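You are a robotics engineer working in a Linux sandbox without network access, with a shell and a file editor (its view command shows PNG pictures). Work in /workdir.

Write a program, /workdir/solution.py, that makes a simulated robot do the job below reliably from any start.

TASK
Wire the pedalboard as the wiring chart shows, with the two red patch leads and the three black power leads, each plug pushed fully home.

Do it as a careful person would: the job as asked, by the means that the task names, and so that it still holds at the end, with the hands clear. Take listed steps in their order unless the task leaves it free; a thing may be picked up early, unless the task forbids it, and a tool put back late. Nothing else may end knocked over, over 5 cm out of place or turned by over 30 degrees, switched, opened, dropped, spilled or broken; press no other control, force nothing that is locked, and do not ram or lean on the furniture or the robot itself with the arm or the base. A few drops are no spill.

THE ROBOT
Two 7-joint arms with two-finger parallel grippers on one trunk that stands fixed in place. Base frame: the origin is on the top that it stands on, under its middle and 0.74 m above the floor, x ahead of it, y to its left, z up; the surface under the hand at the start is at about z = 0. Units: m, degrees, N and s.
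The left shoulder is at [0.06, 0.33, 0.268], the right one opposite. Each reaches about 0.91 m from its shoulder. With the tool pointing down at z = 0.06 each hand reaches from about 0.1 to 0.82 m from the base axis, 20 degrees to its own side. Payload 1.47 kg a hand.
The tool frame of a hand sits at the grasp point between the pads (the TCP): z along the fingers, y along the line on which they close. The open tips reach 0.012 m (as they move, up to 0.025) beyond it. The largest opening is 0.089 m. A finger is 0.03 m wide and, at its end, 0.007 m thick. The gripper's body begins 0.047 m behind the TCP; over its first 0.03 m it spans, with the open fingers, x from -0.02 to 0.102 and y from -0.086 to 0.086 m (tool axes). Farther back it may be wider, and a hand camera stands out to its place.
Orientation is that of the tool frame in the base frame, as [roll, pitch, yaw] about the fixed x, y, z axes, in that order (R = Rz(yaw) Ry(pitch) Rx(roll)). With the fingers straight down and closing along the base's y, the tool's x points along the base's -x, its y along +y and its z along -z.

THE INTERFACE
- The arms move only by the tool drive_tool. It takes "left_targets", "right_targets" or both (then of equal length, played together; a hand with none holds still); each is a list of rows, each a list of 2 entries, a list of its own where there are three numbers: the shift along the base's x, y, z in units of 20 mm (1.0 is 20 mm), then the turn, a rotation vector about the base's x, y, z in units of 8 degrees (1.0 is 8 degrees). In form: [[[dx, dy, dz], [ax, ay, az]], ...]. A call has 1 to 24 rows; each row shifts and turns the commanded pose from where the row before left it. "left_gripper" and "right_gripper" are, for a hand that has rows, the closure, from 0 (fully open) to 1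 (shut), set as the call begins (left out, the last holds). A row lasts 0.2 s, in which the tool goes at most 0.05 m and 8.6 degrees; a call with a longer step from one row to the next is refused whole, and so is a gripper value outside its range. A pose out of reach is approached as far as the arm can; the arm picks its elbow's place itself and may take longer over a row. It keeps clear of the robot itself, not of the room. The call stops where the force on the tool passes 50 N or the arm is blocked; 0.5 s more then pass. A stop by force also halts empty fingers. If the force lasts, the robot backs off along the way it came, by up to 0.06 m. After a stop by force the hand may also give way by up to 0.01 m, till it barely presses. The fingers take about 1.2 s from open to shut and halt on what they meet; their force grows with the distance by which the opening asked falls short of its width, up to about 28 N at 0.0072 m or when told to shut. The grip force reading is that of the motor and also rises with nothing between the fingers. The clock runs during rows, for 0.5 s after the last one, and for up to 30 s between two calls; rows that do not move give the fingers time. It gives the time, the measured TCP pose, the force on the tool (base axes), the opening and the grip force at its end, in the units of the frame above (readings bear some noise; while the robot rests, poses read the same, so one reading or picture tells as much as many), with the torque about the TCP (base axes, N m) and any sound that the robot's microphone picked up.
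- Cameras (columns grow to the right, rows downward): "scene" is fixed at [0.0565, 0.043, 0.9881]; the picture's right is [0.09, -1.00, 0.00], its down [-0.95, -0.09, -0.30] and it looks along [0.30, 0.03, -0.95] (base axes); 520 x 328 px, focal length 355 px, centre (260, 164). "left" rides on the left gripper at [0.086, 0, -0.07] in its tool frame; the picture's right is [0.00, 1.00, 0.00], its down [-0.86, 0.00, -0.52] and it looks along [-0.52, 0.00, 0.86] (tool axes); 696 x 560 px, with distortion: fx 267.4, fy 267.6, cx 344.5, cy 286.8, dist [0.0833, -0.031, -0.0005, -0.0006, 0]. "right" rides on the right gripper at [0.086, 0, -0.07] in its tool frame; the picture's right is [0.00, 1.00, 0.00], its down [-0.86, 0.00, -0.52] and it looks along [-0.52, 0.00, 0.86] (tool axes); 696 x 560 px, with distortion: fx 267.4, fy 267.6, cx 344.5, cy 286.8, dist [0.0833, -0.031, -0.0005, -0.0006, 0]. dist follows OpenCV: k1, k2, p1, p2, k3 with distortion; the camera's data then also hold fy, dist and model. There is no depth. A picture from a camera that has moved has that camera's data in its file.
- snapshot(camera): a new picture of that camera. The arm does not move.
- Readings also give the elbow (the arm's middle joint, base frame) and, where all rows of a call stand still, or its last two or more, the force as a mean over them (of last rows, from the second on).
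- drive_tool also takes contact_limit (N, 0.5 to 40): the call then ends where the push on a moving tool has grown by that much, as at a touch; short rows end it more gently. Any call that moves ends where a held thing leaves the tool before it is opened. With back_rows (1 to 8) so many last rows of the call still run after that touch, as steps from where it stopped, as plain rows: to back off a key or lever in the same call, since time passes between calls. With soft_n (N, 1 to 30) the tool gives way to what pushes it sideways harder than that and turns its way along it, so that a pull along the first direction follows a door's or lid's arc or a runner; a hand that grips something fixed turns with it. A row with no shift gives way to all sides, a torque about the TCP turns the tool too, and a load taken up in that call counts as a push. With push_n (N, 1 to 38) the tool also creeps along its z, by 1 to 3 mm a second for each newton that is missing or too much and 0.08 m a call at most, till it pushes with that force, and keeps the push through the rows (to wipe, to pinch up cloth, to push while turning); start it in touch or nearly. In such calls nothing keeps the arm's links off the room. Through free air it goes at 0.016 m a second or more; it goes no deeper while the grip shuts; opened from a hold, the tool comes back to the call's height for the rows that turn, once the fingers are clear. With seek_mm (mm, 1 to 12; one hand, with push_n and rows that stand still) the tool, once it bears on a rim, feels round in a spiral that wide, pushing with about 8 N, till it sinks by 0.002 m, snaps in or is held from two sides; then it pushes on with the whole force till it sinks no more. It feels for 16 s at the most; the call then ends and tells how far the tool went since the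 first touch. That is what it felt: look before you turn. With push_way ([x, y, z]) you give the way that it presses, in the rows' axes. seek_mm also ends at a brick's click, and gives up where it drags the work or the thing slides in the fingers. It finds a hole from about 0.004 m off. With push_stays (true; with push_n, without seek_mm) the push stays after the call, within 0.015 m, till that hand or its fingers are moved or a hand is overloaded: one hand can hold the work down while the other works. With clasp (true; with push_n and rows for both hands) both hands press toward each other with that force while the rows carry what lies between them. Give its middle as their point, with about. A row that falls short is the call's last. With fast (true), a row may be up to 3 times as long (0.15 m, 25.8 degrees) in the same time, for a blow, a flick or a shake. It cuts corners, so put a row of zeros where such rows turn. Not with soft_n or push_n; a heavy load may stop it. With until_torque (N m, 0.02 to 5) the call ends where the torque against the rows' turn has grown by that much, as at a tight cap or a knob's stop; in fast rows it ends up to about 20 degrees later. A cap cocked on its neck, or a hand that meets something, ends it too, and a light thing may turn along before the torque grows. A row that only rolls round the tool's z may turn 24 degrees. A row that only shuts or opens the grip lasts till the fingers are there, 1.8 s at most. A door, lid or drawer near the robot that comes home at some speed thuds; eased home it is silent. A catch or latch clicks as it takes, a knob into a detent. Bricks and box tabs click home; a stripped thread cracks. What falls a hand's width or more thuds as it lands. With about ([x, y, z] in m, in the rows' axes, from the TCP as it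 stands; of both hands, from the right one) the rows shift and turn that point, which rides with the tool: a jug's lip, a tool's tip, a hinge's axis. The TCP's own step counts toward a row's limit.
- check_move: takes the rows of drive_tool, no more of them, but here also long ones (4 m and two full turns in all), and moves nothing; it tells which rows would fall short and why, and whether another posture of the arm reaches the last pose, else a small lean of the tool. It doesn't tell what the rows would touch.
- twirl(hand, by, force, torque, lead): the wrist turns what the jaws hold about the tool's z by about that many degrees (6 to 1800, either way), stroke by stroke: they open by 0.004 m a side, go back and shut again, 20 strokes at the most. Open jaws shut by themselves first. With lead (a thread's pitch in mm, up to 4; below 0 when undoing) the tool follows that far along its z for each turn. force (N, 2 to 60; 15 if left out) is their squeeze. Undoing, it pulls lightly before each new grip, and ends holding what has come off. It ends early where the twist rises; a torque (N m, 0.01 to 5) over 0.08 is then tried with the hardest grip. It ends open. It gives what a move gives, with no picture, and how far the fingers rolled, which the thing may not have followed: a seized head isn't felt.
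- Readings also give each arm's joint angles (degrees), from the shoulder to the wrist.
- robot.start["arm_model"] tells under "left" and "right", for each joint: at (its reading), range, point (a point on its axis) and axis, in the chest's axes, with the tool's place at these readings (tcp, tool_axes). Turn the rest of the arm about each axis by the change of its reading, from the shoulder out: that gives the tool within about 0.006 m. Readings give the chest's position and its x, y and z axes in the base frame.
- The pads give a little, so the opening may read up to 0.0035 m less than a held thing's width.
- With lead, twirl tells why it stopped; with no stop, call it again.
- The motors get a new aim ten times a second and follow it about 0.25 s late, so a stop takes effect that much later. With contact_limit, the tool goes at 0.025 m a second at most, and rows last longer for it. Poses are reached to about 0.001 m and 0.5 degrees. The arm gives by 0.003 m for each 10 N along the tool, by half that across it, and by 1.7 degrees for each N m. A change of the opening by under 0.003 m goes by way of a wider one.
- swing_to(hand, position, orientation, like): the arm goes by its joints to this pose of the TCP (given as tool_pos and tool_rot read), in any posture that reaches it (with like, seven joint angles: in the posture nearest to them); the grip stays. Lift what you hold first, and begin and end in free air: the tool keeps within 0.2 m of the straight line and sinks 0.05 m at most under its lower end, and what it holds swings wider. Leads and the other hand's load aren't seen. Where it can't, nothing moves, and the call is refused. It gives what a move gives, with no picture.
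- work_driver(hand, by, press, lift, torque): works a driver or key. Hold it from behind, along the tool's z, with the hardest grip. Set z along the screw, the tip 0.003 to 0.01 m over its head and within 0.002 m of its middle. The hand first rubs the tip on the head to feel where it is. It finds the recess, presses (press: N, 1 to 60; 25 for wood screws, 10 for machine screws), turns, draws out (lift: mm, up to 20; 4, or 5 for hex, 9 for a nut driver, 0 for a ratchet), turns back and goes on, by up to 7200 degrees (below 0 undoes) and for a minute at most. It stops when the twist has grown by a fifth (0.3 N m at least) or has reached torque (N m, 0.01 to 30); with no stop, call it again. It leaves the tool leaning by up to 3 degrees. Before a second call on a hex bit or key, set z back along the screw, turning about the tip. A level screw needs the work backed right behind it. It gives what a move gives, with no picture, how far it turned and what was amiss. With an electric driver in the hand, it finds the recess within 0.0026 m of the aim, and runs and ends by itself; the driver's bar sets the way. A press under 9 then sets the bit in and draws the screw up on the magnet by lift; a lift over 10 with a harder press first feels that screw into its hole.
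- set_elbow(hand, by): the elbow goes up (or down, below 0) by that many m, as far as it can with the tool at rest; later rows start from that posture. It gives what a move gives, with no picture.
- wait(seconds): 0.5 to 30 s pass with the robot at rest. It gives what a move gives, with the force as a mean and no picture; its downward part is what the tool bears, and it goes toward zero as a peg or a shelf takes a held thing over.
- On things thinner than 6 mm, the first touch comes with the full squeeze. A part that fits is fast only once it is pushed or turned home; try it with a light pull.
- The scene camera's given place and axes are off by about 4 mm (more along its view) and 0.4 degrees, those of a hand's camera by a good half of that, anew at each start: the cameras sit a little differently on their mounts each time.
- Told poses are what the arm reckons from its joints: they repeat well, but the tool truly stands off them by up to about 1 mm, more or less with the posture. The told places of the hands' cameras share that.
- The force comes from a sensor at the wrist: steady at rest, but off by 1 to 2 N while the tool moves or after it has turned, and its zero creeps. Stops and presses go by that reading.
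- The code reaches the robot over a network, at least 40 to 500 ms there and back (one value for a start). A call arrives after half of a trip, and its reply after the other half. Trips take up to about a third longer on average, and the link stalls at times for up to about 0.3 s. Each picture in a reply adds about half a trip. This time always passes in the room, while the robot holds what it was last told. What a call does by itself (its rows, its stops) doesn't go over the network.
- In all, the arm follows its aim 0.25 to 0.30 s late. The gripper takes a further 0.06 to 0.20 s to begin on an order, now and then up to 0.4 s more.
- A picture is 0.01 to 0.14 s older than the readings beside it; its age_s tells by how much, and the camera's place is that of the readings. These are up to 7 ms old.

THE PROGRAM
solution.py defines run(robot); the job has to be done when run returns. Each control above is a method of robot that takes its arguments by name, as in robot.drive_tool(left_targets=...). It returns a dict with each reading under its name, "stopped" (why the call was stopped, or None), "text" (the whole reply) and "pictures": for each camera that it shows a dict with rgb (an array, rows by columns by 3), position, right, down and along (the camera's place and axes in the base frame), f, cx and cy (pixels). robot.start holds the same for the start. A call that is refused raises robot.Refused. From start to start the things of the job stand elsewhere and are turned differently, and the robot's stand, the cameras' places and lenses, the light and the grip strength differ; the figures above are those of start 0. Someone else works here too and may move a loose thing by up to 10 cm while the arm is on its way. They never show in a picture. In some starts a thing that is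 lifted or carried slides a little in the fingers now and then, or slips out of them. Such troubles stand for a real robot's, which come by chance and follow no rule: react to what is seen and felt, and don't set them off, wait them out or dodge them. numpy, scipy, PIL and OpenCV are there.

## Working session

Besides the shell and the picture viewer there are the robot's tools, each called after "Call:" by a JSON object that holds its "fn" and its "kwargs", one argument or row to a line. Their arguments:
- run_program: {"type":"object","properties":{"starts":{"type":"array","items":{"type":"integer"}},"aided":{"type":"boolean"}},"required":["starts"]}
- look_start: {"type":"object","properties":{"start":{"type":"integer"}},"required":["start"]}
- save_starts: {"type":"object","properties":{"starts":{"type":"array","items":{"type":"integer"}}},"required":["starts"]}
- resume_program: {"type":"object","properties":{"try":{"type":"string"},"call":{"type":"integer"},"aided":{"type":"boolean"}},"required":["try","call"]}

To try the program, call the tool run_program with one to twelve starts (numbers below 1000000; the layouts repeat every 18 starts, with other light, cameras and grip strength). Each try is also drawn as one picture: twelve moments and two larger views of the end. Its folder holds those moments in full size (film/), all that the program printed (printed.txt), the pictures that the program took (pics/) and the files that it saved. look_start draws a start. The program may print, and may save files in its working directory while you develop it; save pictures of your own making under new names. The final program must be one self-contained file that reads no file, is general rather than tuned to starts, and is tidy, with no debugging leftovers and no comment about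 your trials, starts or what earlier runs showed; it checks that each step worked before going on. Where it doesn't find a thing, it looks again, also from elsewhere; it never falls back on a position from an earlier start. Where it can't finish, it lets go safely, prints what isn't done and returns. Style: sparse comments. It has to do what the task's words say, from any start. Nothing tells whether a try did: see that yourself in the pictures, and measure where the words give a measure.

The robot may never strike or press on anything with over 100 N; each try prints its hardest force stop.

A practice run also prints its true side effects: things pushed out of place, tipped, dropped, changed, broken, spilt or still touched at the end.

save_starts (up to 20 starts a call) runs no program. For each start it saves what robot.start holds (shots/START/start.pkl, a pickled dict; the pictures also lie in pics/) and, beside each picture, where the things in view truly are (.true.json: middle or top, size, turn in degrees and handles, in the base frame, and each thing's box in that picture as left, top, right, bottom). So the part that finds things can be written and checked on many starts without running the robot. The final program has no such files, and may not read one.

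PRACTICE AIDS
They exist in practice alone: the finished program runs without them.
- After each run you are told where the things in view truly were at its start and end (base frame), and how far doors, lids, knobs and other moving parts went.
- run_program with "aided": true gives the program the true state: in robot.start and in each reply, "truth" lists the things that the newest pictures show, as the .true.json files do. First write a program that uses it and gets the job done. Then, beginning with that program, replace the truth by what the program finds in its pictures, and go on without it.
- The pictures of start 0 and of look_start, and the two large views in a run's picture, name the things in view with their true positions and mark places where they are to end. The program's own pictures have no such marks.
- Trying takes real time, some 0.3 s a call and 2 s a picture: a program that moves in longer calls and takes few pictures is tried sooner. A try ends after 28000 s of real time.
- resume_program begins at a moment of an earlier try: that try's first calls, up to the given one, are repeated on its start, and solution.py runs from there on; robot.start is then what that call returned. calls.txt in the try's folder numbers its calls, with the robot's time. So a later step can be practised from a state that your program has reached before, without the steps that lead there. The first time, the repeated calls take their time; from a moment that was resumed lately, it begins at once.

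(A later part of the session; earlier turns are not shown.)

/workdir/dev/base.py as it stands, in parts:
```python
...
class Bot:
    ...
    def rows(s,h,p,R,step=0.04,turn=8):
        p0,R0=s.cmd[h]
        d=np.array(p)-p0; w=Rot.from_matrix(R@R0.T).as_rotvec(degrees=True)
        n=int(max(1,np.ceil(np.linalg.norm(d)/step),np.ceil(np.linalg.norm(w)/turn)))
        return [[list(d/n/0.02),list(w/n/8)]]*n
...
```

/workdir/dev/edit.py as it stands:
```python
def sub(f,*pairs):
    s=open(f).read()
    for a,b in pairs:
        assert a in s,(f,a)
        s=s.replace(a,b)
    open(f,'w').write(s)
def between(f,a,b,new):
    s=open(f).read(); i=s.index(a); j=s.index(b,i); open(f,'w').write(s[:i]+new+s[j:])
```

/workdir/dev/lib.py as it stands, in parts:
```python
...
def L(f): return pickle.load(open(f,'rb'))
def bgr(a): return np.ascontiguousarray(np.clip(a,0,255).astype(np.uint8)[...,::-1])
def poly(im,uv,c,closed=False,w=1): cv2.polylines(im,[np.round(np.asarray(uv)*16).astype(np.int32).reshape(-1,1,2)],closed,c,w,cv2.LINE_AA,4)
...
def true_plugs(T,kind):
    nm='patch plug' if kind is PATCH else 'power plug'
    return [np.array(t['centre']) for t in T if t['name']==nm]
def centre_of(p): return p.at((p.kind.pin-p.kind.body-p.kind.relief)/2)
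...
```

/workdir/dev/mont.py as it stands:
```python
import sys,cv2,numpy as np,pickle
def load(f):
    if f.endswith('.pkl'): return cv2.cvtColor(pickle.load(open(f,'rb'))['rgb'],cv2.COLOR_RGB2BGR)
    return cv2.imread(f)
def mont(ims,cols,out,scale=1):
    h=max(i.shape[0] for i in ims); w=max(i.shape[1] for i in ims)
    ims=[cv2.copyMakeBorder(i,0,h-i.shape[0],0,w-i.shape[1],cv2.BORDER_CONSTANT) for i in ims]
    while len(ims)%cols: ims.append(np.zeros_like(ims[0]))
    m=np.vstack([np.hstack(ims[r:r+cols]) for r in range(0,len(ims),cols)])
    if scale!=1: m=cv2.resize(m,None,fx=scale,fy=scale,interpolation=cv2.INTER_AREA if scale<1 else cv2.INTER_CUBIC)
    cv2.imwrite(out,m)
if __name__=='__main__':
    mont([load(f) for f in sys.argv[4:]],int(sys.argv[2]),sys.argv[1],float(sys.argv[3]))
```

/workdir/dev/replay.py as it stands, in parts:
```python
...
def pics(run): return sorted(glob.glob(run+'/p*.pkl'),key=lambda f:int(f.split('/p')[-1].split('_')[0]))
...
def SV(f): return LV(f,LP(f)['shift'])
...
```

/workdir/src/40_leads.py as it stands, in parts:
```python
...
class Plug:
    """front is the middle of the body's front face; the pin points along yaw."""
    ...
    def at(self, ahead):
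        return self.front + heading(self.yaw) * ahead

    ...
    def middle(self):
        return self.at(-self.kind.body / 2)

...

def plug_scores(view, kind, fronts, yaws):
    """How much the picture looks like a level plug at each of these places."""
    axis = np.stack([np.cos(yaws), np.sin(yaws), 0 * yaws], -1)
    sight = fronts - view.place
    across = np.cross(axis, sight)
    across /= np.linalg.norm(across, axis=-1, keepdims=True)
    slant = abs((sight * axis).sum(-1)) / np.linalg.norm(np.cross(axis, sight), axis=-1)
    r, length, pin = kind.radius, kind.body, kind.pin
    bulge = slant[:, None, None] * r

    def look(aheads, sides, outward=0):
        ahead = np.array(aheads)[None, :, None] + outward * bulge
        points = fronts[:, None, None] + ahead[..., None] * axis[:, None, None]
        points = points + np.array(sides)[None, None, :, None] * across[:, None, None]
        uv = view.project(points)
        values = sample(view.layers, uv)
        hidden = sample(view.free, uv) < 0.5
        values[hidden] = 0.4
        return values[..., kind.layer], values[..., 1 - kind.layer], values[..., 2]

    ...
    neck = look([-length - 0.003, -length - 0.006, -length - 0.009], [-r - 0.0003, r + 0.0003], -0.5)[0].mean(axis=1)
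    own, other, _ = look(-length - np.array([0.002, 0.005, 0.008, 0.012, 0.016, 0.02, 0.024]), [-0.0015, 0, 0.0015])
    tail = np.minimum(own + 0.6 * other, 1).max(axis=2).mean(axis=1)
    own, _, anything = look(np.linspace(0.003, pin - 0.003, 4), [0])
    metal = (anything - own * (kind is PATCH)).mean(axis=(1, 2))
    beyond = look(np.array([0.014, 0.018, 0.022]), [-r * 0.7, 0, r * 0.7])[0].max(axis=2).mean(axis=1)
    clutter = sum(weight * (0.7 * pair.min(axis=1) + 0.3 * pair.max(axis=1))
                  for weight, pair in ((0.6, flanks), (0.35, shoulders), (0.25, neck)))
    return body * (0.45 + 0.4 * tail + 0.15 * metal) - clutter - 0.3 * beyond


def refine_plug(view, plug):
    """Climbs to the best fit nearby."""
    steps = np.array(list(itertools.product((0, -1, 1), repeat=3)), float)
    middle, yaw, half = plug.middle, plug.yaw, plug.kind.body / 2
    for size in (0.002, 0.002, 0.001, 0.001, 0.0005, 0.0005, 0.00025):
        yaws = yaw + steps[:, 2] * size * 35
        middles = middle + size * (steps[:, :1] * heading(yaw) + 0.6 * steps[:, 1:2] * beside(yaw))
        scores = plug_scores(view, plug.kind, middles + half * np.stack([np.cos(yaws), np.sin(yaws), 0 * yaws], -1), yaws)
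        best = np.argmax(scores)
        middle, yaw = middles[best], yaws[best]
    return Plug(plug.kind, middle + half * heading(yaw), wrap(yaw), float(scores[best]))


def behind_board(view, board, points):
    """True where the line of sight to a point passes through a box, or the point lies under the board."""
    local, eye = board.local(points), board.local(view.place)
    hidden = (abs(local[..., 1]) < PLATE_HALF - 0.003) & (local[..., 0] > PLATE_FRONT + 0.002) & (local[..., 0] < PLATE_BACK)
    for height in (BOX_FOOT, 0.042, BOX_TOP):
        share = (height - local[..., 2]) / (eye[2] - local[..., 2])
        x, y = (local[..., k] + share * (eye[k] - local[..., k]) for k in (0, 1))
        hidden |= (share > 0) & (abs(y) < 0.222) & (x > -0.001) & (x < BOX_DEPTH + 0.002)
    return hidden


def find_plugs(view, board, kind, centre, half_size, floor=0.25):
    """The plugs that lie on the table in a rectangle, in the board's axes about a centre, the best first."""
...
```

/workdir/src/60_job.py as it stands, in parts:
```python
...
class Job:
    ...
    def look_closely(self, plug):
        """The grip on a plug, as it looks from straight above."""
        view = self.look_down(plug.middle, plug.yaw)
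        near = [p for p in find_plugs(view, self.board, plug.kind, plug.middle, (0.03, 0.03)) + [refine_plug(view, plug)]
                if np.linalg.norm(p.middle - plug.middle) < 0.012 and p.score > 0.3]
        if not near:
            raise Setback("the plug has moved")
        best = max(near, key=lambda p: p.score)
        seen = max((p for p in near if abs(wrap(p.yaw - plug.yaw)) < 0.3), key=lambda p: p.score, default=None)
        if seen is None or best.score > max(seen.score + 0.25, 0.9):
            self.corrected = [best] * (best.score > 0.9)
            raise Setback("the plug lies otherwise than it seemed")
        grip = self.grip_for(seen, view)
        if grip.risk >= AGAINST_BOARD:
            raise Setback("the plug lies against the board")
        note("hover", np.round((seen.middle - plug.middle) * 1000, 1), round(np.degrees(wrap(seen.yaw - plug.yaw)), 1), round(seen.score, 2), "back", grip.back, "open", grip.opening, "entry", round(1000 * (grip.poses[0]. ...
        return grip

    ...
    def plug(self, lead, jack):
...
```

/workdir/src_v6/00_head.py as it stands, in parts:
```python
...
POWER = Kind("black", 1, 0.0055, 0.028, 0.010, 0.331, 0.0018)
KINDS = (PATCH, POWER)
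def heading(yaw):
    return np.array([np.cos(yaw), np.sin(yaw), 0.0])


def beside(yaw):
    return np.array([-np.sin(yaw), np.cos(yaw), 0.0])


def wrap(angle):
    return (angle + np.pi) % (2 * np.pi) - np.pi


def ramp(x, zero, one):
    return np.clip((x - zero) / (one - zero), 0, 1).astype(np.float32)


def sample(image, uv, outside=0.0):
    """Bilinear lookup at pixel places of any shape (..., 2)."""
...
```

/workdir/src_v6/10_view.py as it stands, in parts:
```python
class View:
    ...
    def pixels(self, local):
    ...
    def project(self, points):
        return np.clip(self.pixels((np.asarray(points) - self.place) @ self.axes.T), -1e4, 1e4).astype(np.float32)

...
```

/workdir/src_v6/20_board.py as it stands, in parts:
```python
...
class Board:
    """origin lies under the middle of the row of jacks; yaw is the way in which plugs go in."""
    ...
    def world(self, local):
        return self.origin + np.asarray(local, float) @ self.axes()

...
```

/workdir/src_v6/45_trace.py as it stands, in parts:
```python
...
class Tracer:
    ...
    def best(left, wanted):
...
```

Call:
{"fn": "run_program", "kwargs": {
  "starts": [115],
  "aided": true
}}

```text
start 115: the program ran to its end; ended at 708 s after 416 calls; force stops 0; side effects: none; picture: runs/024_start115/film.png
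truly, at the start (base frame, m): red patch lead middle [0.337, 0.01, 0.004]; patch plug middle [0.339, 0.252, 0.007], turned 179.0 degrees; patch plug middle [0.339, -0.232, 0.007], turned 1.0 degrees; red patch lead middle [0.24, -0.064, 0.003]; patch plug middle [0.194, 0.173, 0.007], turned 156.0 degrees; patch plug middle [0.288, -0.301, 0.007], turned 19.0 degrees; black power lead middle [0.351, 0.033, 0.004]; power plug middle [0.369, 0.217, 0.005], turned 179.0 degrees; power plug middle [0.289, -0.14, 0.005], turned -31.0 degrees; black power lead middle [0.331, -0.049, 0.002]; power plug middle [0.289, 0.132, 0.005], turned 5.0 degrees; power plug middle [0.386, -0.228, 0.005], turned -167.0 degrees; black power lead middle [0.261, 0.052, 0.003]; power plug middle [0.283, 0.238, 0.005], turned -6.0 degrees; power plug middle [0.212, -0.126, 0.006], turned 158.0 degrees; cream control knob middle [0.458, 0.378, 0.01], turned -90.0 degrees
truly, at the end (base frame, m): red patch lead middle [0.325, 0.018, 0.015]; patch plug middle [0.435, 0.161, 0.034], turned -91.0 degrees; patch plug middle [0.418, -0.133, 0.034], turned -95.0 degrees; red patch lead middle [0.319, 0.078, 0.015]; patch plug middle [0.437, 0.21, 0.034], turned -92.0 degrees; patch plug middle [0.422, -0.067, 0.034], turned -97.0 degrees; black power lead middle [0.339, 0.039, 0.021]; power plug middle [0.423, 0.129, 0.034], turned 86.0 degrees; power plug middle [0.414, -0.018, 0.034], turned 87.0 degrees; black power lead middle [0.349, -0.024, 0.02]; power plug middle [0.416, 0.015, 0.034], turned -93.0 degrees; power plug middle [0.41, -0.099, 0.034], turned -97.0 degrees; black power lead middle [0.336, 0.143, 0.018]; power plug middle [0.429, 0.244, 0.034], turned -93.0 degrees; power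 plug middle [0.418, 0.048, 0.034], turned -93.0 degrees
Trying again: the plug didn't go into SUPPLY 12 V
```

```bash
cd /workdir && n=$(grep -n SETBACK runs/024_start115/log.txt | head -1 | cut -d: -f1); sed -n "$((n-95)),$((n+50))p" runs/024_start115/log.txt | grep -v "push_home" | cut -c1-210; grep -E "^(camera|fingers)" runs/024_start115/log.txt
```

```text
push [-3.8 -1.2 -1. ] [-4.7 -2.5 -0.4]
push [-3.  -1.2 -1.1] [-6.5 -1.1  0.3]
push [-2.4 -1.4 -0.9] [-8.  -1.1  1.1]
push [ 0.8 -1.3 -1.1] [-6.3 -1.   0.2]
push [ 2.  -1.7 -0.9] [-10.8  -1.7   2.8]
push [ 2.2 -1.6 -0.7] [-16.   -0.4   2.9]
   [56] 87.5s let_go r [395.2, -97.8, 54.8] [179.8, -0.2, 175.8] J[30,7,5,142,0,32,-141] F[-0.2, -0.2, 0.0] g20.8 
   [57] 88.7s let_go r [394.9, -98.5, 86.3] [179.7, -0.2, 175.8] J[30,2,5,141,0,37,-142] F[-0.2, -0.3, 0.3] g20.8 
   [58] 90.5s overview r [394.6, -98.0, 160.0] [-179.9, 0.1, 175.7] J[29,-7,5,136,1,50,-142] F[-0.6, -0.1, 0.1] g21.8 
   [59] 92.7s overview~ r [419.3, 75.6, 240.0] [-179.8, -24.9, 175.5] J[41,29,0,76,17,94,-137] F[0.1, -0.4, 0.4] g21.8 
   [60] snapshot right overview
lead red 3.5 (None, [-239.0, 76.0], 105, 0.95) (None, [-116.0, -373.0], -75, 0.61)
lead red 6.1 (None, [-69.0, -304.0], -82, 0.94) (None, [-102.0, 164.0], 94, 0.93)
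lead black 38.8 (10, [-14.0, -173.0], 0, 1.0) (None, [-147.0, 48.0], -77, 0.74)
lead black 3.5 (None, [-156.0, 155.0], 89, 0.99) (None, [-202.0, -214.0], -111, 0.97)
lead black 5.7 (None, [-121.0, -225.0], -114, 0.97) (None, [-65.0, 140.0], 93, 0.95)
MOVE black 7 [-147.   48.]
options [(np.float64(0.62), 'right', [49, 16, 18, 110, -6, 56, -29], 77)]
   [61] 100.6s look_down~ r [291.4, 64.5, 143.0] [-180.0, -13.1, 98.5] J[58,-1,-1,137,15,36,-53] F[-0.2, -0.1, 0.4] g21.8 
   [62] snapshot right look_closely
hover [1.9 0.6 0. ] 5.5 0.64 back 0.019 open 0.022 entry -20 roll 0 risk 0.38 tilt 0.4
options [(np.float64(0.53), 'right', [82, 16, -18, 109, 6, 56, -42], 72)]
   [63] 103.1s pick_up~ r [277.6, 156.5, 159.6] [-179.9, -0.2, 103.9] J[79,16,-14,109,5,56,-42] F[-0.7, -0.2, -0.2] g21.8 
   [64] check ['right_targets'] 'every row is in reach'
   [65] 105.0s come_down r [276.5, 156.1, 46.8] [-179.9, 0.1, 103.9] J[76,27,-11,114,8,40,-43] F[-0.8, -0.4, 0.2] g21.8 
   [66] 106.5s come_down r [277.3, 155.4, 29.2] [-179.9, 0.1, 103.9] J[78,29,-12,114,10,38,-45] F[-0.2, -0.3, 0.0] g21.8 
   [67] 107.5s come_down r [277.5, 155.6, 26.1] [-180.0, 0.0, 103.9] J[78,30,-12,114,10,38,-45] F[-0.1, -0.1, 0.4] g21.8 
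   [68] 109.3s come_down r [282.3, 136.3, 26.4] [-180.0, 0.0, 103.9] J[76,27,-12,118,10,36,-46] F[0.1, -0.1, 0.2] g21.8 
   [69] 111.0s come_down r [282.4, 136.8, 27.3] [-180.0, 0.0, 104.4] J[76,27,-12,118,9,36,-46] F[-0.2, 0.7, 1.4] g10.9 
   [70] 115.5s carry r [276.6, 160.4, 110.8] [179.8, -22.8, 104.8] J[65,13,-1,127,35,27,-71] F[0.4, -0.3, 0.1] g10.9 
   [71] 124.8s carry r [398.4, -14.0, 130.4] [179.6, 10.0, 176.0] J[54,2,-8,134,-11,38,-122] F[-0.2, 0.9, -0.9] g10.9 
   [72] snapshot right sight_jack
jacks 7 [2, 3, 4, 5, 6, 7, 8, 9, 11] [-0.2  1.6  0. ] -0.06
   [73] 130.5s carry r [376.9, 19.1, 55.9] [179.5, 0.2, 176.0] J[57,16,-9,128,5,35,-132] F[-0.7, -0.6, 0.9] g10.9 
push [-24.6  -0.9   0.2] [0. 0. 0.]
push [-21.4  -0.3   0.3] [-0.7  0.5 -1.1]
push [-18.6  -0.6  -0.8] [-2.2  0.7 -2.3]
push [-14.4  -1.   -1.2] [-2.4  0.7 -2.2]
push [-9.9 -0.1 -1.6] [-2.6  0.3 -2.2]
push [-8.1 -0.2 -1.6] [-2.6  0.6 -1.5]
push [-6.7 -0.4 -2.2] [-3.4  0.  -0.9]
push [-5.4 -0.9 -2.4] [-4.9 -0.8 -0.5]
push [-4.5 -0.8 -2.5] [-6.2 -2.3  0.9]
push [-4.  -1.  -2.5] [-8.7 -1.7  1.3]
push [-3.3 -0.8 -2.3] [-11.6  -2.9   1. ]
push [-2.7 -1.1 -2.3] [-13.1  -2.    1. ]
push [-1.9 -1.  -2.5] [-15.9  -1.3   2. ]
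push [-1.3 -1.1 -2.3] [-17.6  -1.7   2.6]
push [-0.9 -1.2 -2.4] [-18.9  -1.3   2. ]
push [-0.4 -1.2 -2.3] [-21.8  -1.2   3.1]
   [90] 148.8s insert r [400.2, 16.9, 53.1] [179.9, -0.5, 176.7] J[54,19,-8,124,5,37,-135] F[-0.1, -0.7, 0.4] g16.6 
   [91] 149.8s insert r [399.9, 15.5, 56.3] [179.8, 0.1, 175.9] J[54,18,-9,125,5,37,-134] F[-0.4, -0.3, 0.3] g16.6 
   [92] 151.2s insert r [400.5, 17.0, 56.7] [179.6, 0.2, 176.1] J[54,18,-9,125,5,37,-134] F[0.5, 2.4, 0.3] g10.9 
push [-0.9 -1.3  1. ] [ 1.   3.1 -0.6]
push [-0.9 -1.2  1.1] [-3.5  0.5  0.2]
push [-0.6 -1.   1.1] [-6.9 -0.8  1.9]
push [-0.3 -1.   1.5] [-10.2  -0.4   2.7]
push [ 0.2 -1.   1.6] [-10.9   0.3   1.9]
push [ 0.8 -0.9  1.5] [-14.3  -0.8   3.6]
push [ 1.3 -0.9  1.5] [-16.2  -1.7   4.3]
push [ 2.  -0.8  1.6] [-18.9  -1.2   3.3]
push [ 2.4 -0.8  1.6] [-20.2  -1.4   1.9]
   [102] 162.8s insert r [377.2, 19.7, 56.5] [179.8, 0.1, 175.9] J[55,16,-8,128,4,36,-131] F[-0.3, -0.1, 0.2] g10.9 
SETBACK the plug didn't go into SUPPLY 12 V
   [103] 172.7s recover r [236.6, 117.2, 48.5] [179.7, 0.2, 104.7] J[78,19,-9,126,4,36,-39] F[-0.2, -0.8, -0.1] g10.9 
   [104] 174.6s recover r [237.1, 116.9, 29.8] [179.7, 0.2, 104.7] J[77,21,-8,126,5,33,-40] F[0.1, 0.5, 0.6] g10.9 stopped in row 4 (right hand): the force on the tool changed by as much as was asked; the comma
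   [105] 175.8s let_go r [237.0, 116.7, 29.7] [179.7, 0.2, 104.7] J[77,21,-8,126,5,33,-40] F[-0.4, 0.1, 0.0] g16.6 
   [106] 177.0s let_go r [236.5, 117.1, 59.9] [179.7, 0.2, 104.7] J[77,17,-9,126,4,37,-39] F[-0.5, 0.1, -0.3] g16.6 
   [107] 178.4s overview r [236.5, 116.7, 160.0] [179.6, 0.1, 104.7] J[77,6,-8,121,1,52,-37] F[-0.4, 0.0, 0.1] g21.8 
   [108] 181.3s overview~ r [418.0, 75.2, 239.7] [179.9, -25.0, 175.7] J[43,28,-4,76,19,93,-138] F[-0.3, 0.4, -0.1] g21.8 
   [109] snapshot right overview
lead red 3.6 (None, [-238.0, 75.0], 105, 0.95) (None, [-116.0, -372.0], -73, 0.55)
lead red 7.4 (None, [-74.0, -294.0], -69, 0.93) (None, [-101.0, 169.0], 97, 0.91)
lead black 17.4 (None, [-191.0, 6.0], -170, 0.77) (10, [-14.0, -173.0], 0, 1.0)
lead black 4.0 (None, [-201.0, -214.0], -107, 0.99) (None, [-158.0, 154.0], 88, 0.98)
lead black 5.1 (None, [-124.0, -225.0], -106, 0.98) (None, [-64.0, 139.0], 94, 0.95)
MOVE black 7 [-191.    6.]
options [(np.float64(1.67), 'left', [54, -31, 0, 157, 0, 54, 60], -190), (np.float64(1.02), 'right', [51, 2, 17, 126, -1, 52, 63], 170)]
   [110] 192.8s look_down~ r [192.8, 40.0, 142.3] [179.9, -13.2, 52.0] J[68,-15,4,152,-7,31,25] F[-0.1, -0.4, 0.2] g21.8 
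   [111] snapshot right look_closely
hover [0.2 0.2 0. ] -0.5 0.96 back 0.019 open 0.022 entry 0 roll 0 risk 0.0 tilt 0.4
options [(np.float64(1.67), 'left', [53, -30, 0, 156, 0, 54, 58], -190), (np.float64(1.02), 'right', [50, 3, 17, 125, -1, 52, 62], 170)]
   [112] 195.7s pick_up~ r [240.1, 95.2, 160.1] [179.9, 0.1, 5.4] J[62,3,5,125,0,52,62] F[-0.8, -0.4, -0.1] g21.8 
   [113] check ['right_targets'] 'every row is in reach'
   [114] 197.5s come_down r [239.6, 93.8, 45.4] [179.9, 0.1, 5.5] J[61,16,6,130,-3,34,64] F[-0.8, -0.4, 0.0] g21.8 
   [115] 199.1s come_down r [239.9, 93.8, 29.5] [179.9, 0.0, 5.5] J[62,18,5,131,-3,31,64] F[0.1, -0.2, -0.1] g21.8 
   [116] 200.1s come_down r [240.1, 93.7, 26.0] [180.0, 0.0, 5.5] J[62,19,5,131,-3,31,64] F[0.0, -0.6, -0.2] g21.8 
   [117] 201.5s come_down r [240.1, 93.7, 26.1] [180.0, 0.0, 5.5] J[62,19,5,131,-3,31,64] F[0.3, -0.5, -0.1] g10.9 
   [118] 206.0s carry r [264.2, 95.6, 110.3] [-180.0, -23.1, 5.6] J[70,6,0,134,-38,36,95] F[0.4, 0.0, 0.4] g10.9 
   [119] 213.8s carry r [398.7, -12.5, 129.0] [-179.8, 10.0, 175.7] J[45,3,0,133,-12,38,-120] F[0.0, 1.2, -0.4] g10.9 
   [120] snapshot right sight_jack
jacks 7 [3, 4, 5, 6, 7, 8, 9, 11] [0.2 0.8 0. ] -0.1
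   [121] 219.2s carry r [385.7, 19.4, 55.0] [-179.9, 0.0, 175.6] J[49,17,-2,126,1,36,-129] F[-0.5, -0.3, -0.2] g10.9 
push [-16.1   0.1  -0.7] [0. 0. 0.]
push [-13.2   0.2  -0.6] [-0.4  0.5  0.2]
push [-10.8   0.7  -0.9] [0.3 0.8 0.4]
push [-8.2 -0.1 -1.3] [0.1 0.3 0. ]
push [-6.3 -0.4 -1.7] [-0.3 -1.1 -0.3]
push [-5.2 -0.5 -1.6] [-1.7 -1.5 -1.7]
push [-2.4 -0.6 -1.7] [-4.6 -2.1 -1.1]
push [-1.3 -0.5 -1.5] [-7.3 -2.   1. ]
push [ 0.5 -0.3 -1.6] [-6. -1. -1.]
push [ 2.3 -0.8 -1.8] [-5.9 -1.4  0.7]
push [ 3.2 -0.5 -1.5] [-9.2 -2.5  1.1]
fingers right [[1.2, -0.8], [-0.8, -0.8]] [0.27 0.3 ]
camera right [ 0.2 -0.8  6.2] [0, 1, 2, 3, 4, 5, 6, 7, 8, 9, 10, 11]
fingers left [[0.6, -0.4], [0.6, -0.2]] [0.39 0.27]
camera left [ 0.6 -0.3  0. ] [0, 1, 2, 3, 4, 5, 6, 7, 8, 9, 10, 11]
```

```bash
cd /workdir && ls runs/023_start115/pics/*.png | sed 's/.*\///; s/.png//' | tr '\n' ' '; echo; python - <<'E'
import json,glob
for f in sorted(glob.glob('/workdir/runs/023_start115/pics/*_[lr]*.json')):
    n=int(f.split('/')[-1].split('_')[0])
    if 100<n<370:
        d=json.load(open(f)); print(f.split('/')[-1][:-5],[round(x*1000) for x in d['position']],round(d['along'][2],2),end=' | ')
E
```

```text
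000_left 000_right 000_scene 006_right 008_right 011_right 013_right 016_right 020_right 024_left 026_left 029_left 033_left 035_left 039_right 051_right 073_right 076_right 089_right 137_right 141_left 153_left 194_left 197_left 199_left 201_left 213_left 254_left 256_left 267_left 301_left 303_left 313_left 331_left 334_right 345_right 367_right 369_right 379_right 405_right 408_left 417_left 443_left 447_right 456_right 476_right 478_right 488_right 511_right 513_right 523_right 551_right 553_right 562_right 591_right 593_right 595_right 597_right 615_right 617_right 619_right 
137_right [369, 78, 342] -0.99 | 141_left [233, 123, 231] -0.95 | 153_left [301, -5, 186] -0.75 | 194_left [370, 77, 341] -0.99 | 197_left [299, 0, 461] -0.92 | 199_left [377, 73, 340] -0.99 | 201_left [178, 17, 231] -0.95 | 213_left [310, -10, 186] -0.76 | 254_left [376, 74, 341] -0.99 | 256_left [166, 62, 231] -0.95 | 267_left [311, -12, 186] -0.76 | 301_left [377, 74, 341] -0.99 | 303_left [379, 216, 231] -0.95 | 313_left [318, 104, 186] -0.76 | 331_left [377, 75, 341] -0.99 | 334_right [291, -149, 231] -0.95 | 345_right [312, 17, 186] -0.75 | 367_right [375, 76, 341] -0.99 | 369_right [328, -221, 231] -0.95 | 
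```

```bash
cd /workdir && python - <<'E'
import cv2,numpy as np
d='runs/023_start115/pics/'
def crop(n,x,y,w,h):
    im=cv2.imread(d+n+'.png')[y:y+h,x:x+w]; im=cv2.resize(im,(320,320*h//w),interpolation=cv2.INTER_CUBIC); cv2.putText(im,n,(5,15),0,0.5,(255,255,255)); return im
top=[crop(n,235,100,220,220) for n in ('141_left','201_left','256_left','303_left')]
bot=[crop(n,275,290,140,175) for n in ('153_left','213_left','267_left','313_left')]
cv2.imwrite('v/a.png',np.vstack([np.hstack(top),np.hstack(bot)]))
E
```

```text
(no output)
```

View /workdir/v/a.png

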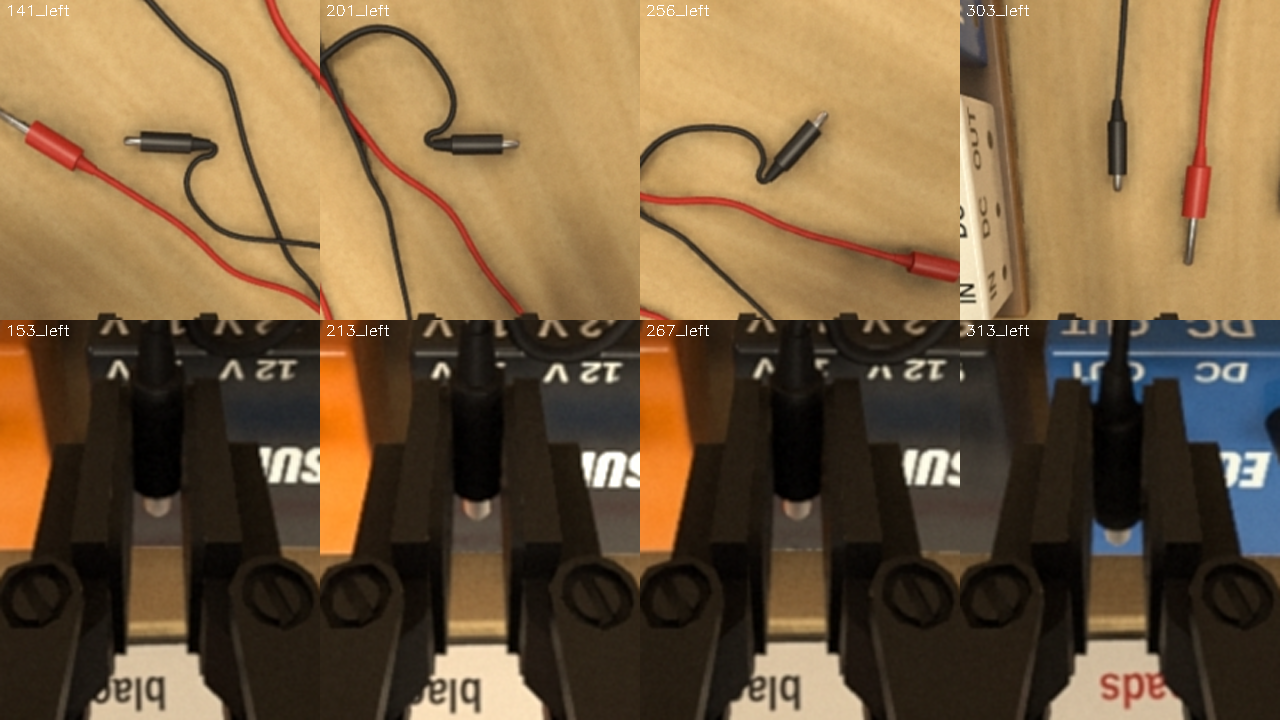

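```bash
cd /workdir && python - <<'E'
import cv2,numpy as np
d='runs/023_start115/pics/'
def crop(n,x,y,w,h):
    im=cv2.imread(d+n+'.png')[y:y+h,x:x+w]; im=cv2.resize(im,(420,420*h//w),interpolation=cv2.INTER_CUBIC); cv2.putText(im,n,(5,15),0,0.5,(255,255,255)); return im
top=[crop('035_left',150,60,400,400),crop('073_right',150,60,400,400),crop('076_right',215,80,260,260)]
bot=[crop('089_right',195,150,300,300),crop('137_right',150,60,400,400),crop('301_left',150,60,400,400)]
cv2.imwrite('v/a.png',np.vstack([np.hstack(top),np.hstack(bot)]))
E
```

```text
(no output)
```

View /workdir/v/a.png

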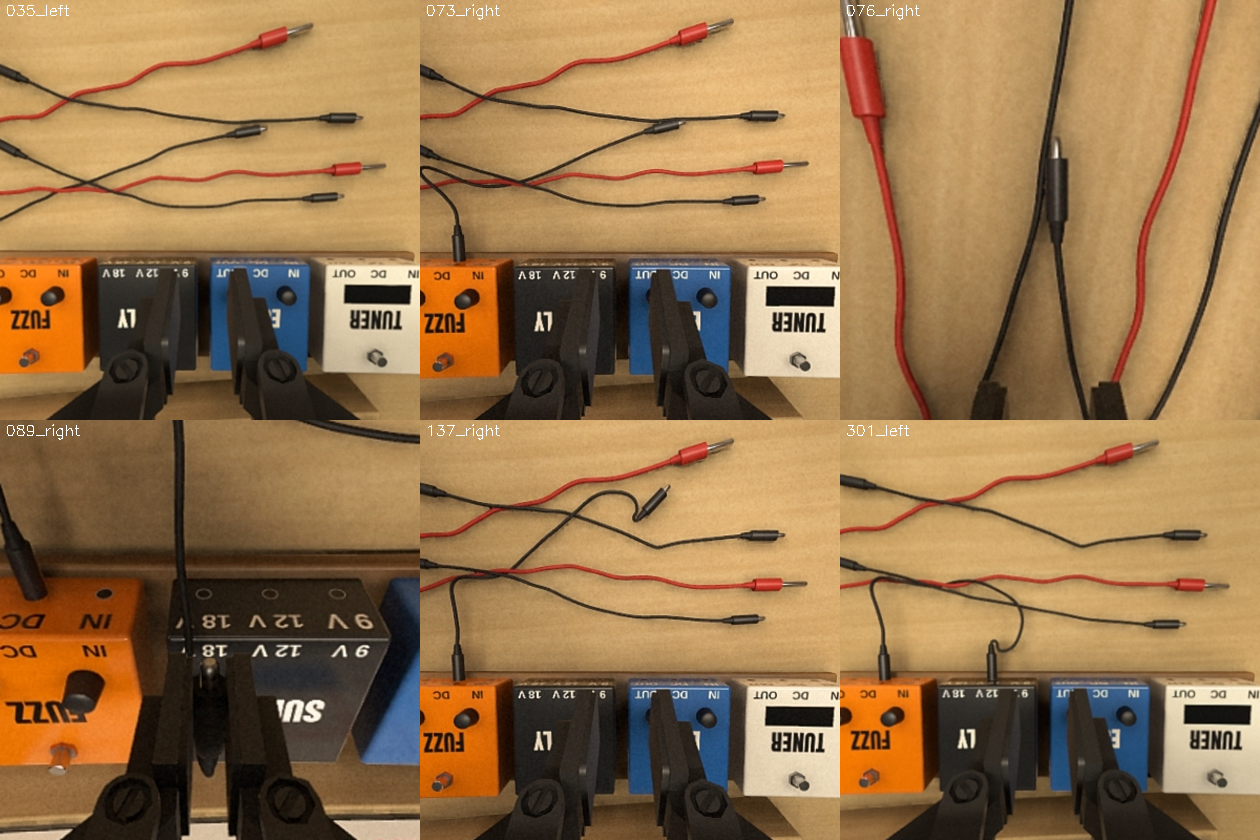

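```bash
cd /workdir && cat dev/lib.py | head -40; cat > dev/glint.py <<'E'
exec(open('/workdir/dev/replay.py').read())
import pickle,random
fs=[f for r in sorted(glob.glob('runs/02[0-4]_*'))+sorted(glob.glob('runs/01[6-9]_*')) for f in pics(r) if 'closely' in f or 'overview' in f]
random.seed(0); fs=random.sample(fs,min(len(fs),520)); out=[]
for f in fs:
    v=SV(f)
    if v.p['board'] is None: continue
    B=Board(*v.p['board']); close='closely' in f
    ps=find_plugs(v,B,POWER,v.place,(0.03,0.03),0.3) if close else find_plugs(v,B,POWER,B.world([-0.18,0,0]),(0.13,0.4),0.35)
    for p in ps:
        t=[np.linalg.norm(np.array(o['middle'][:2])-p.middle[:2]) for o in (v.p['truth'] or []) if o.get('name')=='power plug']
        out.append((f,close,p.front,p.yaw,p.score,min(t,default=9)))
pickle.dump(out,open('dev/glint.pkl','wb')); print(len(fs),len(out))
E
python - <<'E'
import pickle,glob
p=pickle.load(open(glob.glob('/workdir/runs/024_start115/p060*')[0],'rb')); print(p['truth'][:3])
E
```

```text
import glob,json,pickle,sys,time,os
import numpy as np, cv2
sys.path.insert(0,'/workdir/dev')
from mont import mont
for f in sorted(glob.glob('/workdir/src/*.py')): exec(compile(open(f).read(),f,'exec'),globals())
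def L(f): return pickle.load(open(f,'rb'))
def bgr(a): return np.ascontiguousarray(np.clip(a,0,255).astype(np.uint8)[...,::-1])
def poly(im,uv,c,closed=False,w=1): cv2.polylines(im,[np.round(np.asarray(uv)*16).astype(np.int32).reshape(-1,1,2)],closed,c,w,cv2.LINE_AA,4)
def draw_board(im,v,B):
    for b in range(4):
        m=box_middle(b); poly(im,v.project(B.world([(0,m-.049,.064),(0,m+.049,.064),(.11,m+.049,.064),(.11,m-.049,.064)])),(0,255,0),True)
def LP(f):
    p=L(f)
    if 'png' in p: p['rgb']=cv2.imdecode(p['png'],1)
    return p
def LV(f,shift=np.zeros(3)):
    p=LP(f); v=View(p,p['state'][p['hand']+'_finger_gap'],shift); v.p=p; return v
def draw_plug(im,v,p,c=(0,255,0)):
    s=beside(p.yaw)*p.kind.radius
    poly(im,v.project(np.array([p.front+s,p.at(-p.kind.body)+s,p.at(-p.kind.body)-s,p.front-s,p.at(p.kind.pin)])),c,True)
    u=v.project(p.middle); cv2.putText(im,'%.2f'%p.score,(int(u[0])-12,int(u[1])-9),0,0.35,c)
def true_plugs(T,kind):
    nm='patch plug' if kind is PATCH else 'power plug'
    return [np.array(t['centre']) for t in T if t['name']==nm]
def centre_of(p): return p.at((p.kind.pin-p.kind.body-p.kind.relief)/2)
def note(*a): print(*a)
[{'name': 'red patch lead', 'centre': [0.333, 0.01, 0.004], 'corners': [[0.336, -0.2, 0.007], [0.338, 0.22, 0.007], [0.338, 0.22, 0.007], [0.336, -0.2, 0.007]], 'top_z': 0.007}, {'name': 'patch plug', 'centre': [0.338, 0.252, 0.007], 'size': [0.014, 0.014, 0.068], 'yaw': 25.0, 'tilt': 90, 'foot_top_z': [0.0, 0.014]}, {'name': 'patch plug', 'centre': [0.338, -0.232, 0.007], 'size': [0.014, 0.014, 0.068], 'yaw': 41.0, 'tilt': 90, 'foot_top_z': [0.0, 0.014]}]
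```

```bash
cd /workdir && sed -i "s/o\['middle'\]/o['centre']/" dev/glint.py && time python dev/glint.py && cat > dev/glint2.py <<'E'
exec(open('/workdir/dev/replay.py').read())
D=L('dev/glint.pkl'); rows=[]; last=None
def stat(v,p):
    ac=np.cross(heading(p.yaw),p.front-v.place); ac/=np.linalg.norm(ac)
    r=[]
    for ch in (2,):
        for lat in (0.0008,0.0014):
            a=np.linspace(0.0025,0.0075,6); s=np.array([-1,0,1])*lat
            z=[v.at(v.tone[...,ch].copy(),p.front+al[:,None,None]*heading(p.yaw)+s[:,None]*ac) for al in (a,-p.kind.body-a)]
            r.append(np.log(z[0].max(axis=1).mean()/z[1].max(axis=1).mean())); r.append(np.log(z[0].mean()/z[1].mean()))
    return r
for f,close,front,yaw,score,t in D:
    if t>0.006: continue
    if f!=last: v=SV(f); last=f
    rows.append((close,score,*stat(v,Plug(POWER,front,yaw)),f,front,yaw))
A=np.array([r[:6] for r in rows],float)
for c in (0,1):
    for lo,hi in((0.9,2),(0.75,0.9),(0.3,0.75)):
        m=(A[:,0]==c)&(A[:,1]>lo)&(A[:,1]<=hi); print('close' if c else 'far',lo,m.sum(),*[np.percentile(A[m,k],[0,2,10,50,90]).round(2) for k in range(2,6)])
pickle.dump(rows,open('dev/glint2.pkl','wb'))
E
python dev/glint2.py
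```

```text
520 1123
far 0.9 613 [-0.28 -0.1   0.1   0.41  0.88] [-0.33 -0.19  0.1   0.48  0.84] [-0.05  0.05  0.21  0.47  0.92] [0.06 0.16 0.33 0.57 0.87]
far 0.75 108 [-0.2   0.06  0.17  0.56  0.91] [-0.18  0.05  0.18  0.5   0.93] [-0.09  0.15  0.3   0.63  0.96] [-0.02  0.23  0.31  0.61  0.9 ]
far 0.3 24 [-0.99 -0.41  0.36  0.78  1.2 ] [-0.99 -0.39  0.37  0.78  1.26] [-1.   -0.43  0.44  0.77  1.19] [-0.93 -0.36  0.48  0.74  1.16]
close 0.9 125 [0.17 0.34 0.6  1.1  1.31] [-0.02  0.19  0.47  0.98  1.15] [0.26 0.4  0.62 1.07 1.32] [0.27 0.39 0.55 0.92 1.11]
close 0.75 6 [-1.24 -1.1  -0.52  0.87  1.29] [-1.05 -0.95 -0.55  0.75  1.18] [-1.38 -1.2  -0.48  0.78  1.26] [-1.14 -1.   -0.44  0.75  1.16]
close 0.3 3 [-1.8  -1.77 -1.66 -1.08 -0.29] [-1.61 -1.58 -1.48 -0.98 -0.26] [-1.81 -1.79 -1.68 -1.14 -0.29] [-1.37 -1.35 -1.27 -0.87 -0.32]
real	2m19.384s
user	2m16.810s
sys	0m2.007s
```

```bash
cd /workdir && python - <<'E'
exec(open('dev/edit.py').read())
sub('src/40_leads.py',
("""    def look(aheads, sides, outward=0):
        ahead = np.array(aheads)[None, :, None] + outward * bulge
        points = fronts[:, None, None] + ahead[..., None] * axis[:, None, None]
        points = points + np.array(sides)[None, None, :, None] * across[:, None, None]
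        uv = view.project(points)
""","""    def pixels(aheads, sides, outward=0):
        ahead = np.array(aheads)[None, :, None] + outward * bulge
        points = fronts[:, None, None] + ahead[..., None] * axis[:, None, None]
        return view.project(points + np.array(sides)[None, None, :, None] * across[:, None, None])

    def look(aheads, sides, outward=0):
        uv = pixels(aheads, sides, outward)
"""),
("""    return body * (0.45 + 0.4 * tail + 0.15 * metal) - clutter - 0.3 * beyond
""","""    # The pin is paler than the strain relief, which tells the ends apart where cables lie at both.
    ends = np.linspace(0.0025, 0.0075, 4)
    fore, aft = (sample(view.tone, pixels(end, [-0.0014, 0, 0.0014]), 1.0)[..., 2].mean(axis=(1, 2)) for end in (ends, -length - ends))
    backward = ramp(np.log(fore / aft), 0.25, -0.35)
    return body * (0.45 + 0.4 * tail + 0.15 * metal) - clutter - 0.3 * beyond - 0.45 * backward
"""))
E
cat > dev/glint3.py <<'E'
exec(open('/workdir/dev/replay.py').read())
rows=L('dev/glint2.pkl'); ims=[]
for r in sorted(rows,key=lambda r:r[5])[:15]:
    f,front,yaw=r[6:]; v=SV(f); B=Board(*v.p['board']); old=Plug(POWER,front,yaw)
    ps=[p for p in find_plugs(v,B,POWER,old.middle,(0.03,0.03),0.25) if np.linalg.norm(p.middle-old.middle)<0.012]
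    u=v.project(old.middle).astype(int); h=45 if r[0] else 30
    im=bgr(v.rgb); im=cv2.copyMakeBorder(im,60,60,60,60,0); c=cv2.resize(im[u[1]+60-h:u[1]+60+h,u[0]+60-h:u[0]+60+h],(250,250),interpolation=cv2.INTER_CUBIC)
    if ps:
        q=(v.project(ps[0].at(0.016))-u+h+0.5)*250/(2*h); cv2.circle(c,(int(q[0]),int(q[1])),4,(0,255,0),-1)
    cv2.putText(c,'%.2f s%.2f > %s'%(r[1],r[5],'%.2f %d'%(ps[0].score,np.degrees(wrap(ps[0].yaw-yaw))) if ps else None),(3,14),0,0.45,(255,255,255)); cv2.putText(c,f[5:23],(3,244),0,0.4,(255,255,255)); ims.append(c)
cv2.imwrite('v/a.png',np.vstack([np.hstack(ims[k:k+5]) for k in range(0,15,5)]))
E
python dev/glint3.py
```

```text
(no output)
```

View /workdir/v/a.png

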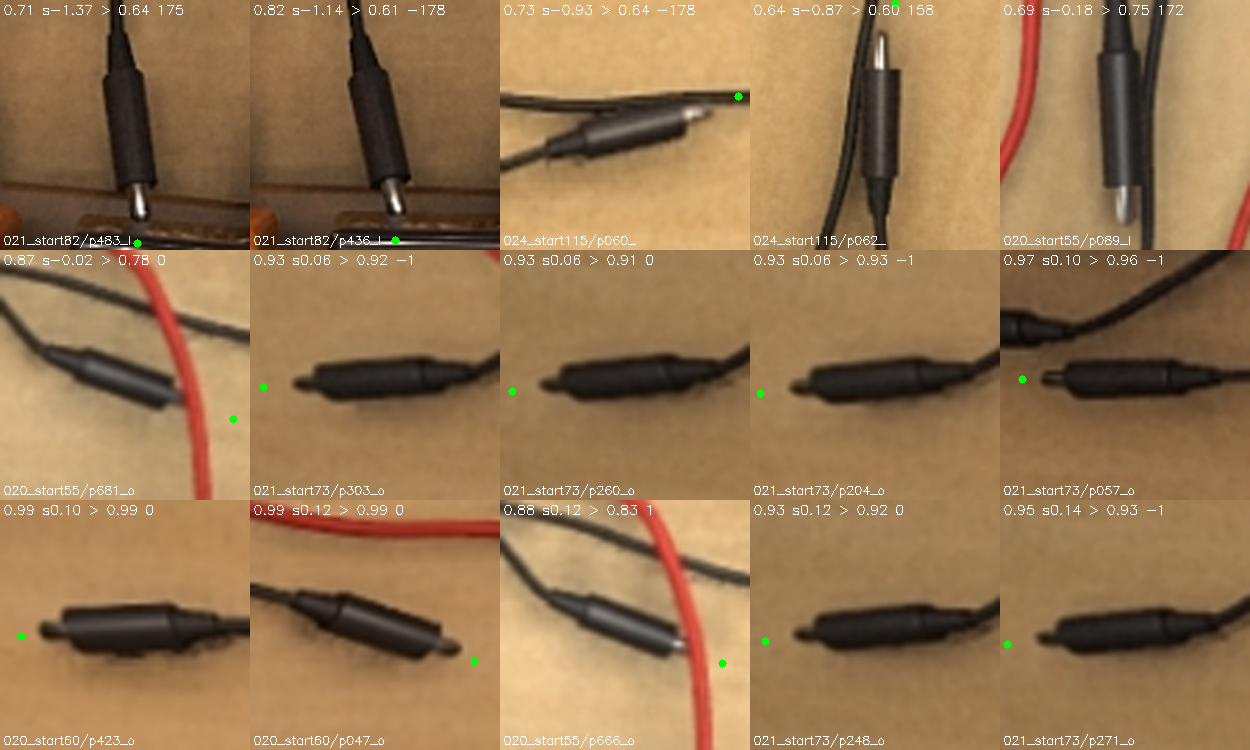

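```bash
cd /workdir && python - <<'E'
exec(open('dev/edit.py').read())
sub('src/60_job.py',("""        if seen is None or best.score > max(seen.score + 0.25, 0.9):
            self.corrected = [best] * (best.score > 0.9)
""","""        if seen is None or best.score > seen.score + 0.25:
            self.corrected = [replace(best, score=1.0)] * (best.score > 0.55)
"""))
E
cat > dev/glint4.py <<'E'
exec(open('/workdir/dev/replay.py').read())
new=plug_scores
src=open('src_v6/40_leads.py').read(); g={**globals()}; exec(src[src.index('def plug_scores'):src.index('def refine_plug')],g); old=g['plug_scores']
fs=sorted({r[0] for r in L('dev/glint.pkl')})[int(sys.argv[1])::4]; n=0; drops={'red':[],'black':[]}; false={}
for f in fs:
    v=SV(f); B=Board(*v.p['board']); close='closely' in f
    for K in KINDS:
        res=[]
        for plug_scores in (old,new):
            res.append(find_plugs(v,B,K,v.place,(0.03,0.03),0.3) if close else find_plugs(v,B,K,B.world([-0.18,0,0]),(0.13,0.4),0.35))
        T=[t for t in true_plugs(v.p['truth'] or [],K) if t[2]<0.012]
        for t in T:
            a,b=(next((p for p in r if np.linalg.norm((centre_of(p)-t)[:2])<0.013),None) for r in res)
            if a is None and b is None: continue
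            if a is None or b is None or abs(wrap(a.yaw-b.yaw))>0.15 or a.score-b.score>0.15: print(f[5:],K.name,a and round(a.score,2),b and round(b.score,2),a and b and round(np.degrees(wrap(a.yaw-b.yaw))))
            else: drops[K.name].append(a.score-b.score)
        for k,r in enumerate(res): false[K.name,k]=false.get((K.name,k),0)+sum(all(np.linalg.norm((centre_of(p)-t)[:2])>0.02 for t in true_plugs(v.p['truth'] or [],K)) for p in r)
print({k:(len(d),np.percentile(d,[50,90,99]).round(3)) for k,d in drops.items()},false)
E
(python dev/glint4.py 0 > /tmp/g0 2>&1 &  python dev/glint4.py 2 > /tmp/g2 2>&1; wait); cat /tmp/g0 /tmp/g2
```

```text
021_start73/p063_look_closely.pkl black 0.89 0.5 -174
022_start91/p063_look_closely.pkl black 0.56 None None
024_start115/p062_look_closely.pkl black 0.64 0.61 -159
{'red': (114, array([0.   , 0.   , 0.011])), 'black': (191, array([0.   , 0.   , 0.016]))} {('red', 0): 7, ('red', 1): 6, ('black', 0): 56, ('black', 1): 45}
020_start55/p089_look_closely.pkl black 0.69 0.57 -163
{'red': (93, array([0.   , 0.   , 0.009])), 'black': (179, array([0.   , 0.   , 0.008]))} {('red', 0): 3, ('red', 1): 3, ('black', 0): 47, ('black', 1): 36}
```

```bash
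cd /workdir && cat > dev/glint5.py <<'E'
exec(open('/workdir/dev/replay.py').read())
ims=[]
for f in ('runs/021_start73/p063_look_closely.pkl','runs/022_start91/p063_look_closely.pkl','runs/020_start55/p089_look_closely.pkl'):
    v=SV(f); B=Board(*v.p['board']); im=bgr(v.rgb); u=v.project(v.place*[1,1,0]).astype(int); h=70
    c=cv2.resize(im[u[1]-h:u[1]+h,u[0]-h:u[0]+h],(420,420),interpolation=cv2.INTER_CUBIC)
    for p in find_plugs(v,B,POWER,v.place,(0.03,0.03),0.1):
        q=(v.project(np.array([p.at(0.01),p.front,p.at(-0.028)]))-u+h+0.5)*420/(2*h); poly(c,q[1:],(0,255,0)); cv2.circle(c,tuple(q[0].astype(int).tolist()),4,(0,255,0),-1); cv2.putText(c,'%.2f'%p.score,tuple(q[0].astype(int).tolist()),0,0.5,(255,255,255))
    ims.append(c)
cv2.imwrite('v/a.png',np.hstack(ims))
E
python dev/glint5.py
```

```text
(no output)
```

View /workdir/v/a.png

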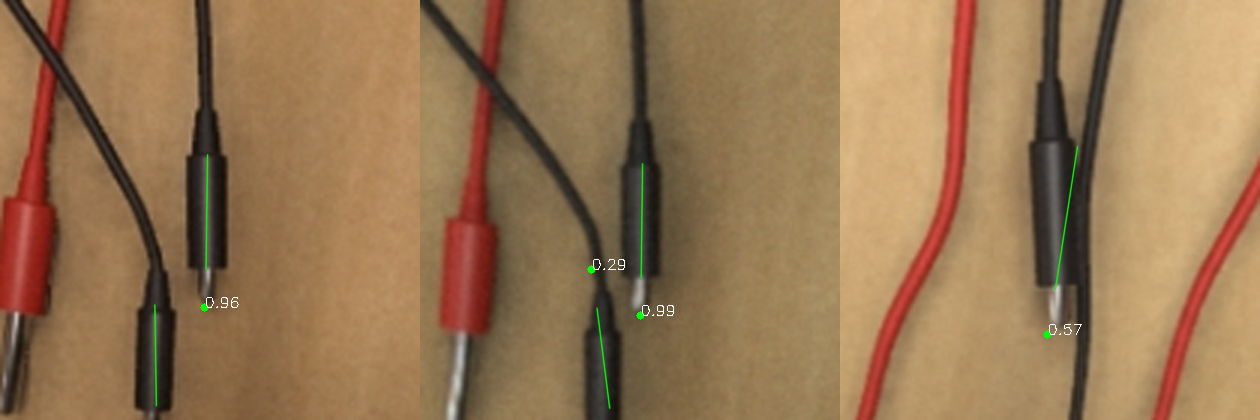

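```bash
cd /workdir && python - <<'E'
exec(open('dev/edit.py').read())
sub('src/40_leads.py',("""def behind_board(view, board, points):""","""def polish_plug(view, plug):
    \"\"\"The best of several climbs, since a cable alongside may hold a single one askew.\"\"\"
    starts = [Plug(plug.kind, plug.front + aside * beside(plug.yaw), plug.yaw + turn)
              for aside in (0, -0.002, 0.002) for turn in (0, -0.2, 0.2)]
    return max((refine_plug(view, start) for start in starts), key=lambda fit: fit.score)


def behind_board(view, board, points):"""))
sub('src/60_job.py',("""        near = [p for p in find_plugs(view, self.board, plug.kind, plug.middle, (0.03, 0.03)) + [refine_plug(view, plug)]
                if np.linalg.norm(p.middle - plug.middle) < 0.012 and p.score > 0.3]
""","""        fits = [polish_plug(view, p) for p in find_plugs(view, self.board, plug.kind, plug.middle, (0.03, 0.03)) + [plug]]
        near = [p for p in fits if np.linalg.norm(p.middle - plug.middle) < 0.012 and p.score > 0.3]
"""))
E
cat > dev/glint5.py <<'E'
exec(open('/workdir/dev/replay.py').read())
ims=[]
for f in ('runs/024_start115/p062_look_closely.pkl','runs/021_start82/p436_look_closely.pkl','runs/020_start55/p089_look_closely.pkl'):
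    v=SV(f); B=Board(*v.p['board']); im=bgr(v.rgb); u=v.project(v.place*[1,1,0]).astype(int); h=50
    c=cv2.resize(im[u[1]-h:u[1]+h,u[0]-h:u[0]+h],(330,330),interpolation=cv2.INTER_CUBIC)
    for p in find_plugs(v,B,POWER,v.place,(0.03,0.03),0.25):
        t=time.time(); p=polish_plug(v,p); print(time.time()-t)
        q=(v.project(np.array([p.at(0.01),p.front,p.at(-0.028)]))-u+h+0.5)*330/(2*h); poly(c,q[1:],(0,255,0)); cv2.circle(c,tuple(q[0].astype(int).tolist()),4,(0,255,0),-1); cv2.putText(c,'%.2f'%p.score,tuple(q[0].astype(int).tolist()),0,0.5,(255,255,255))
    ims.append(c)
cv2.imwrite('v/a.png',np.hstack(ims))
E
python dev/glint5.py
```

```text
0.07895231246948242
0.07580423355102539
0.07387542724609375
0.07146883010864258
```

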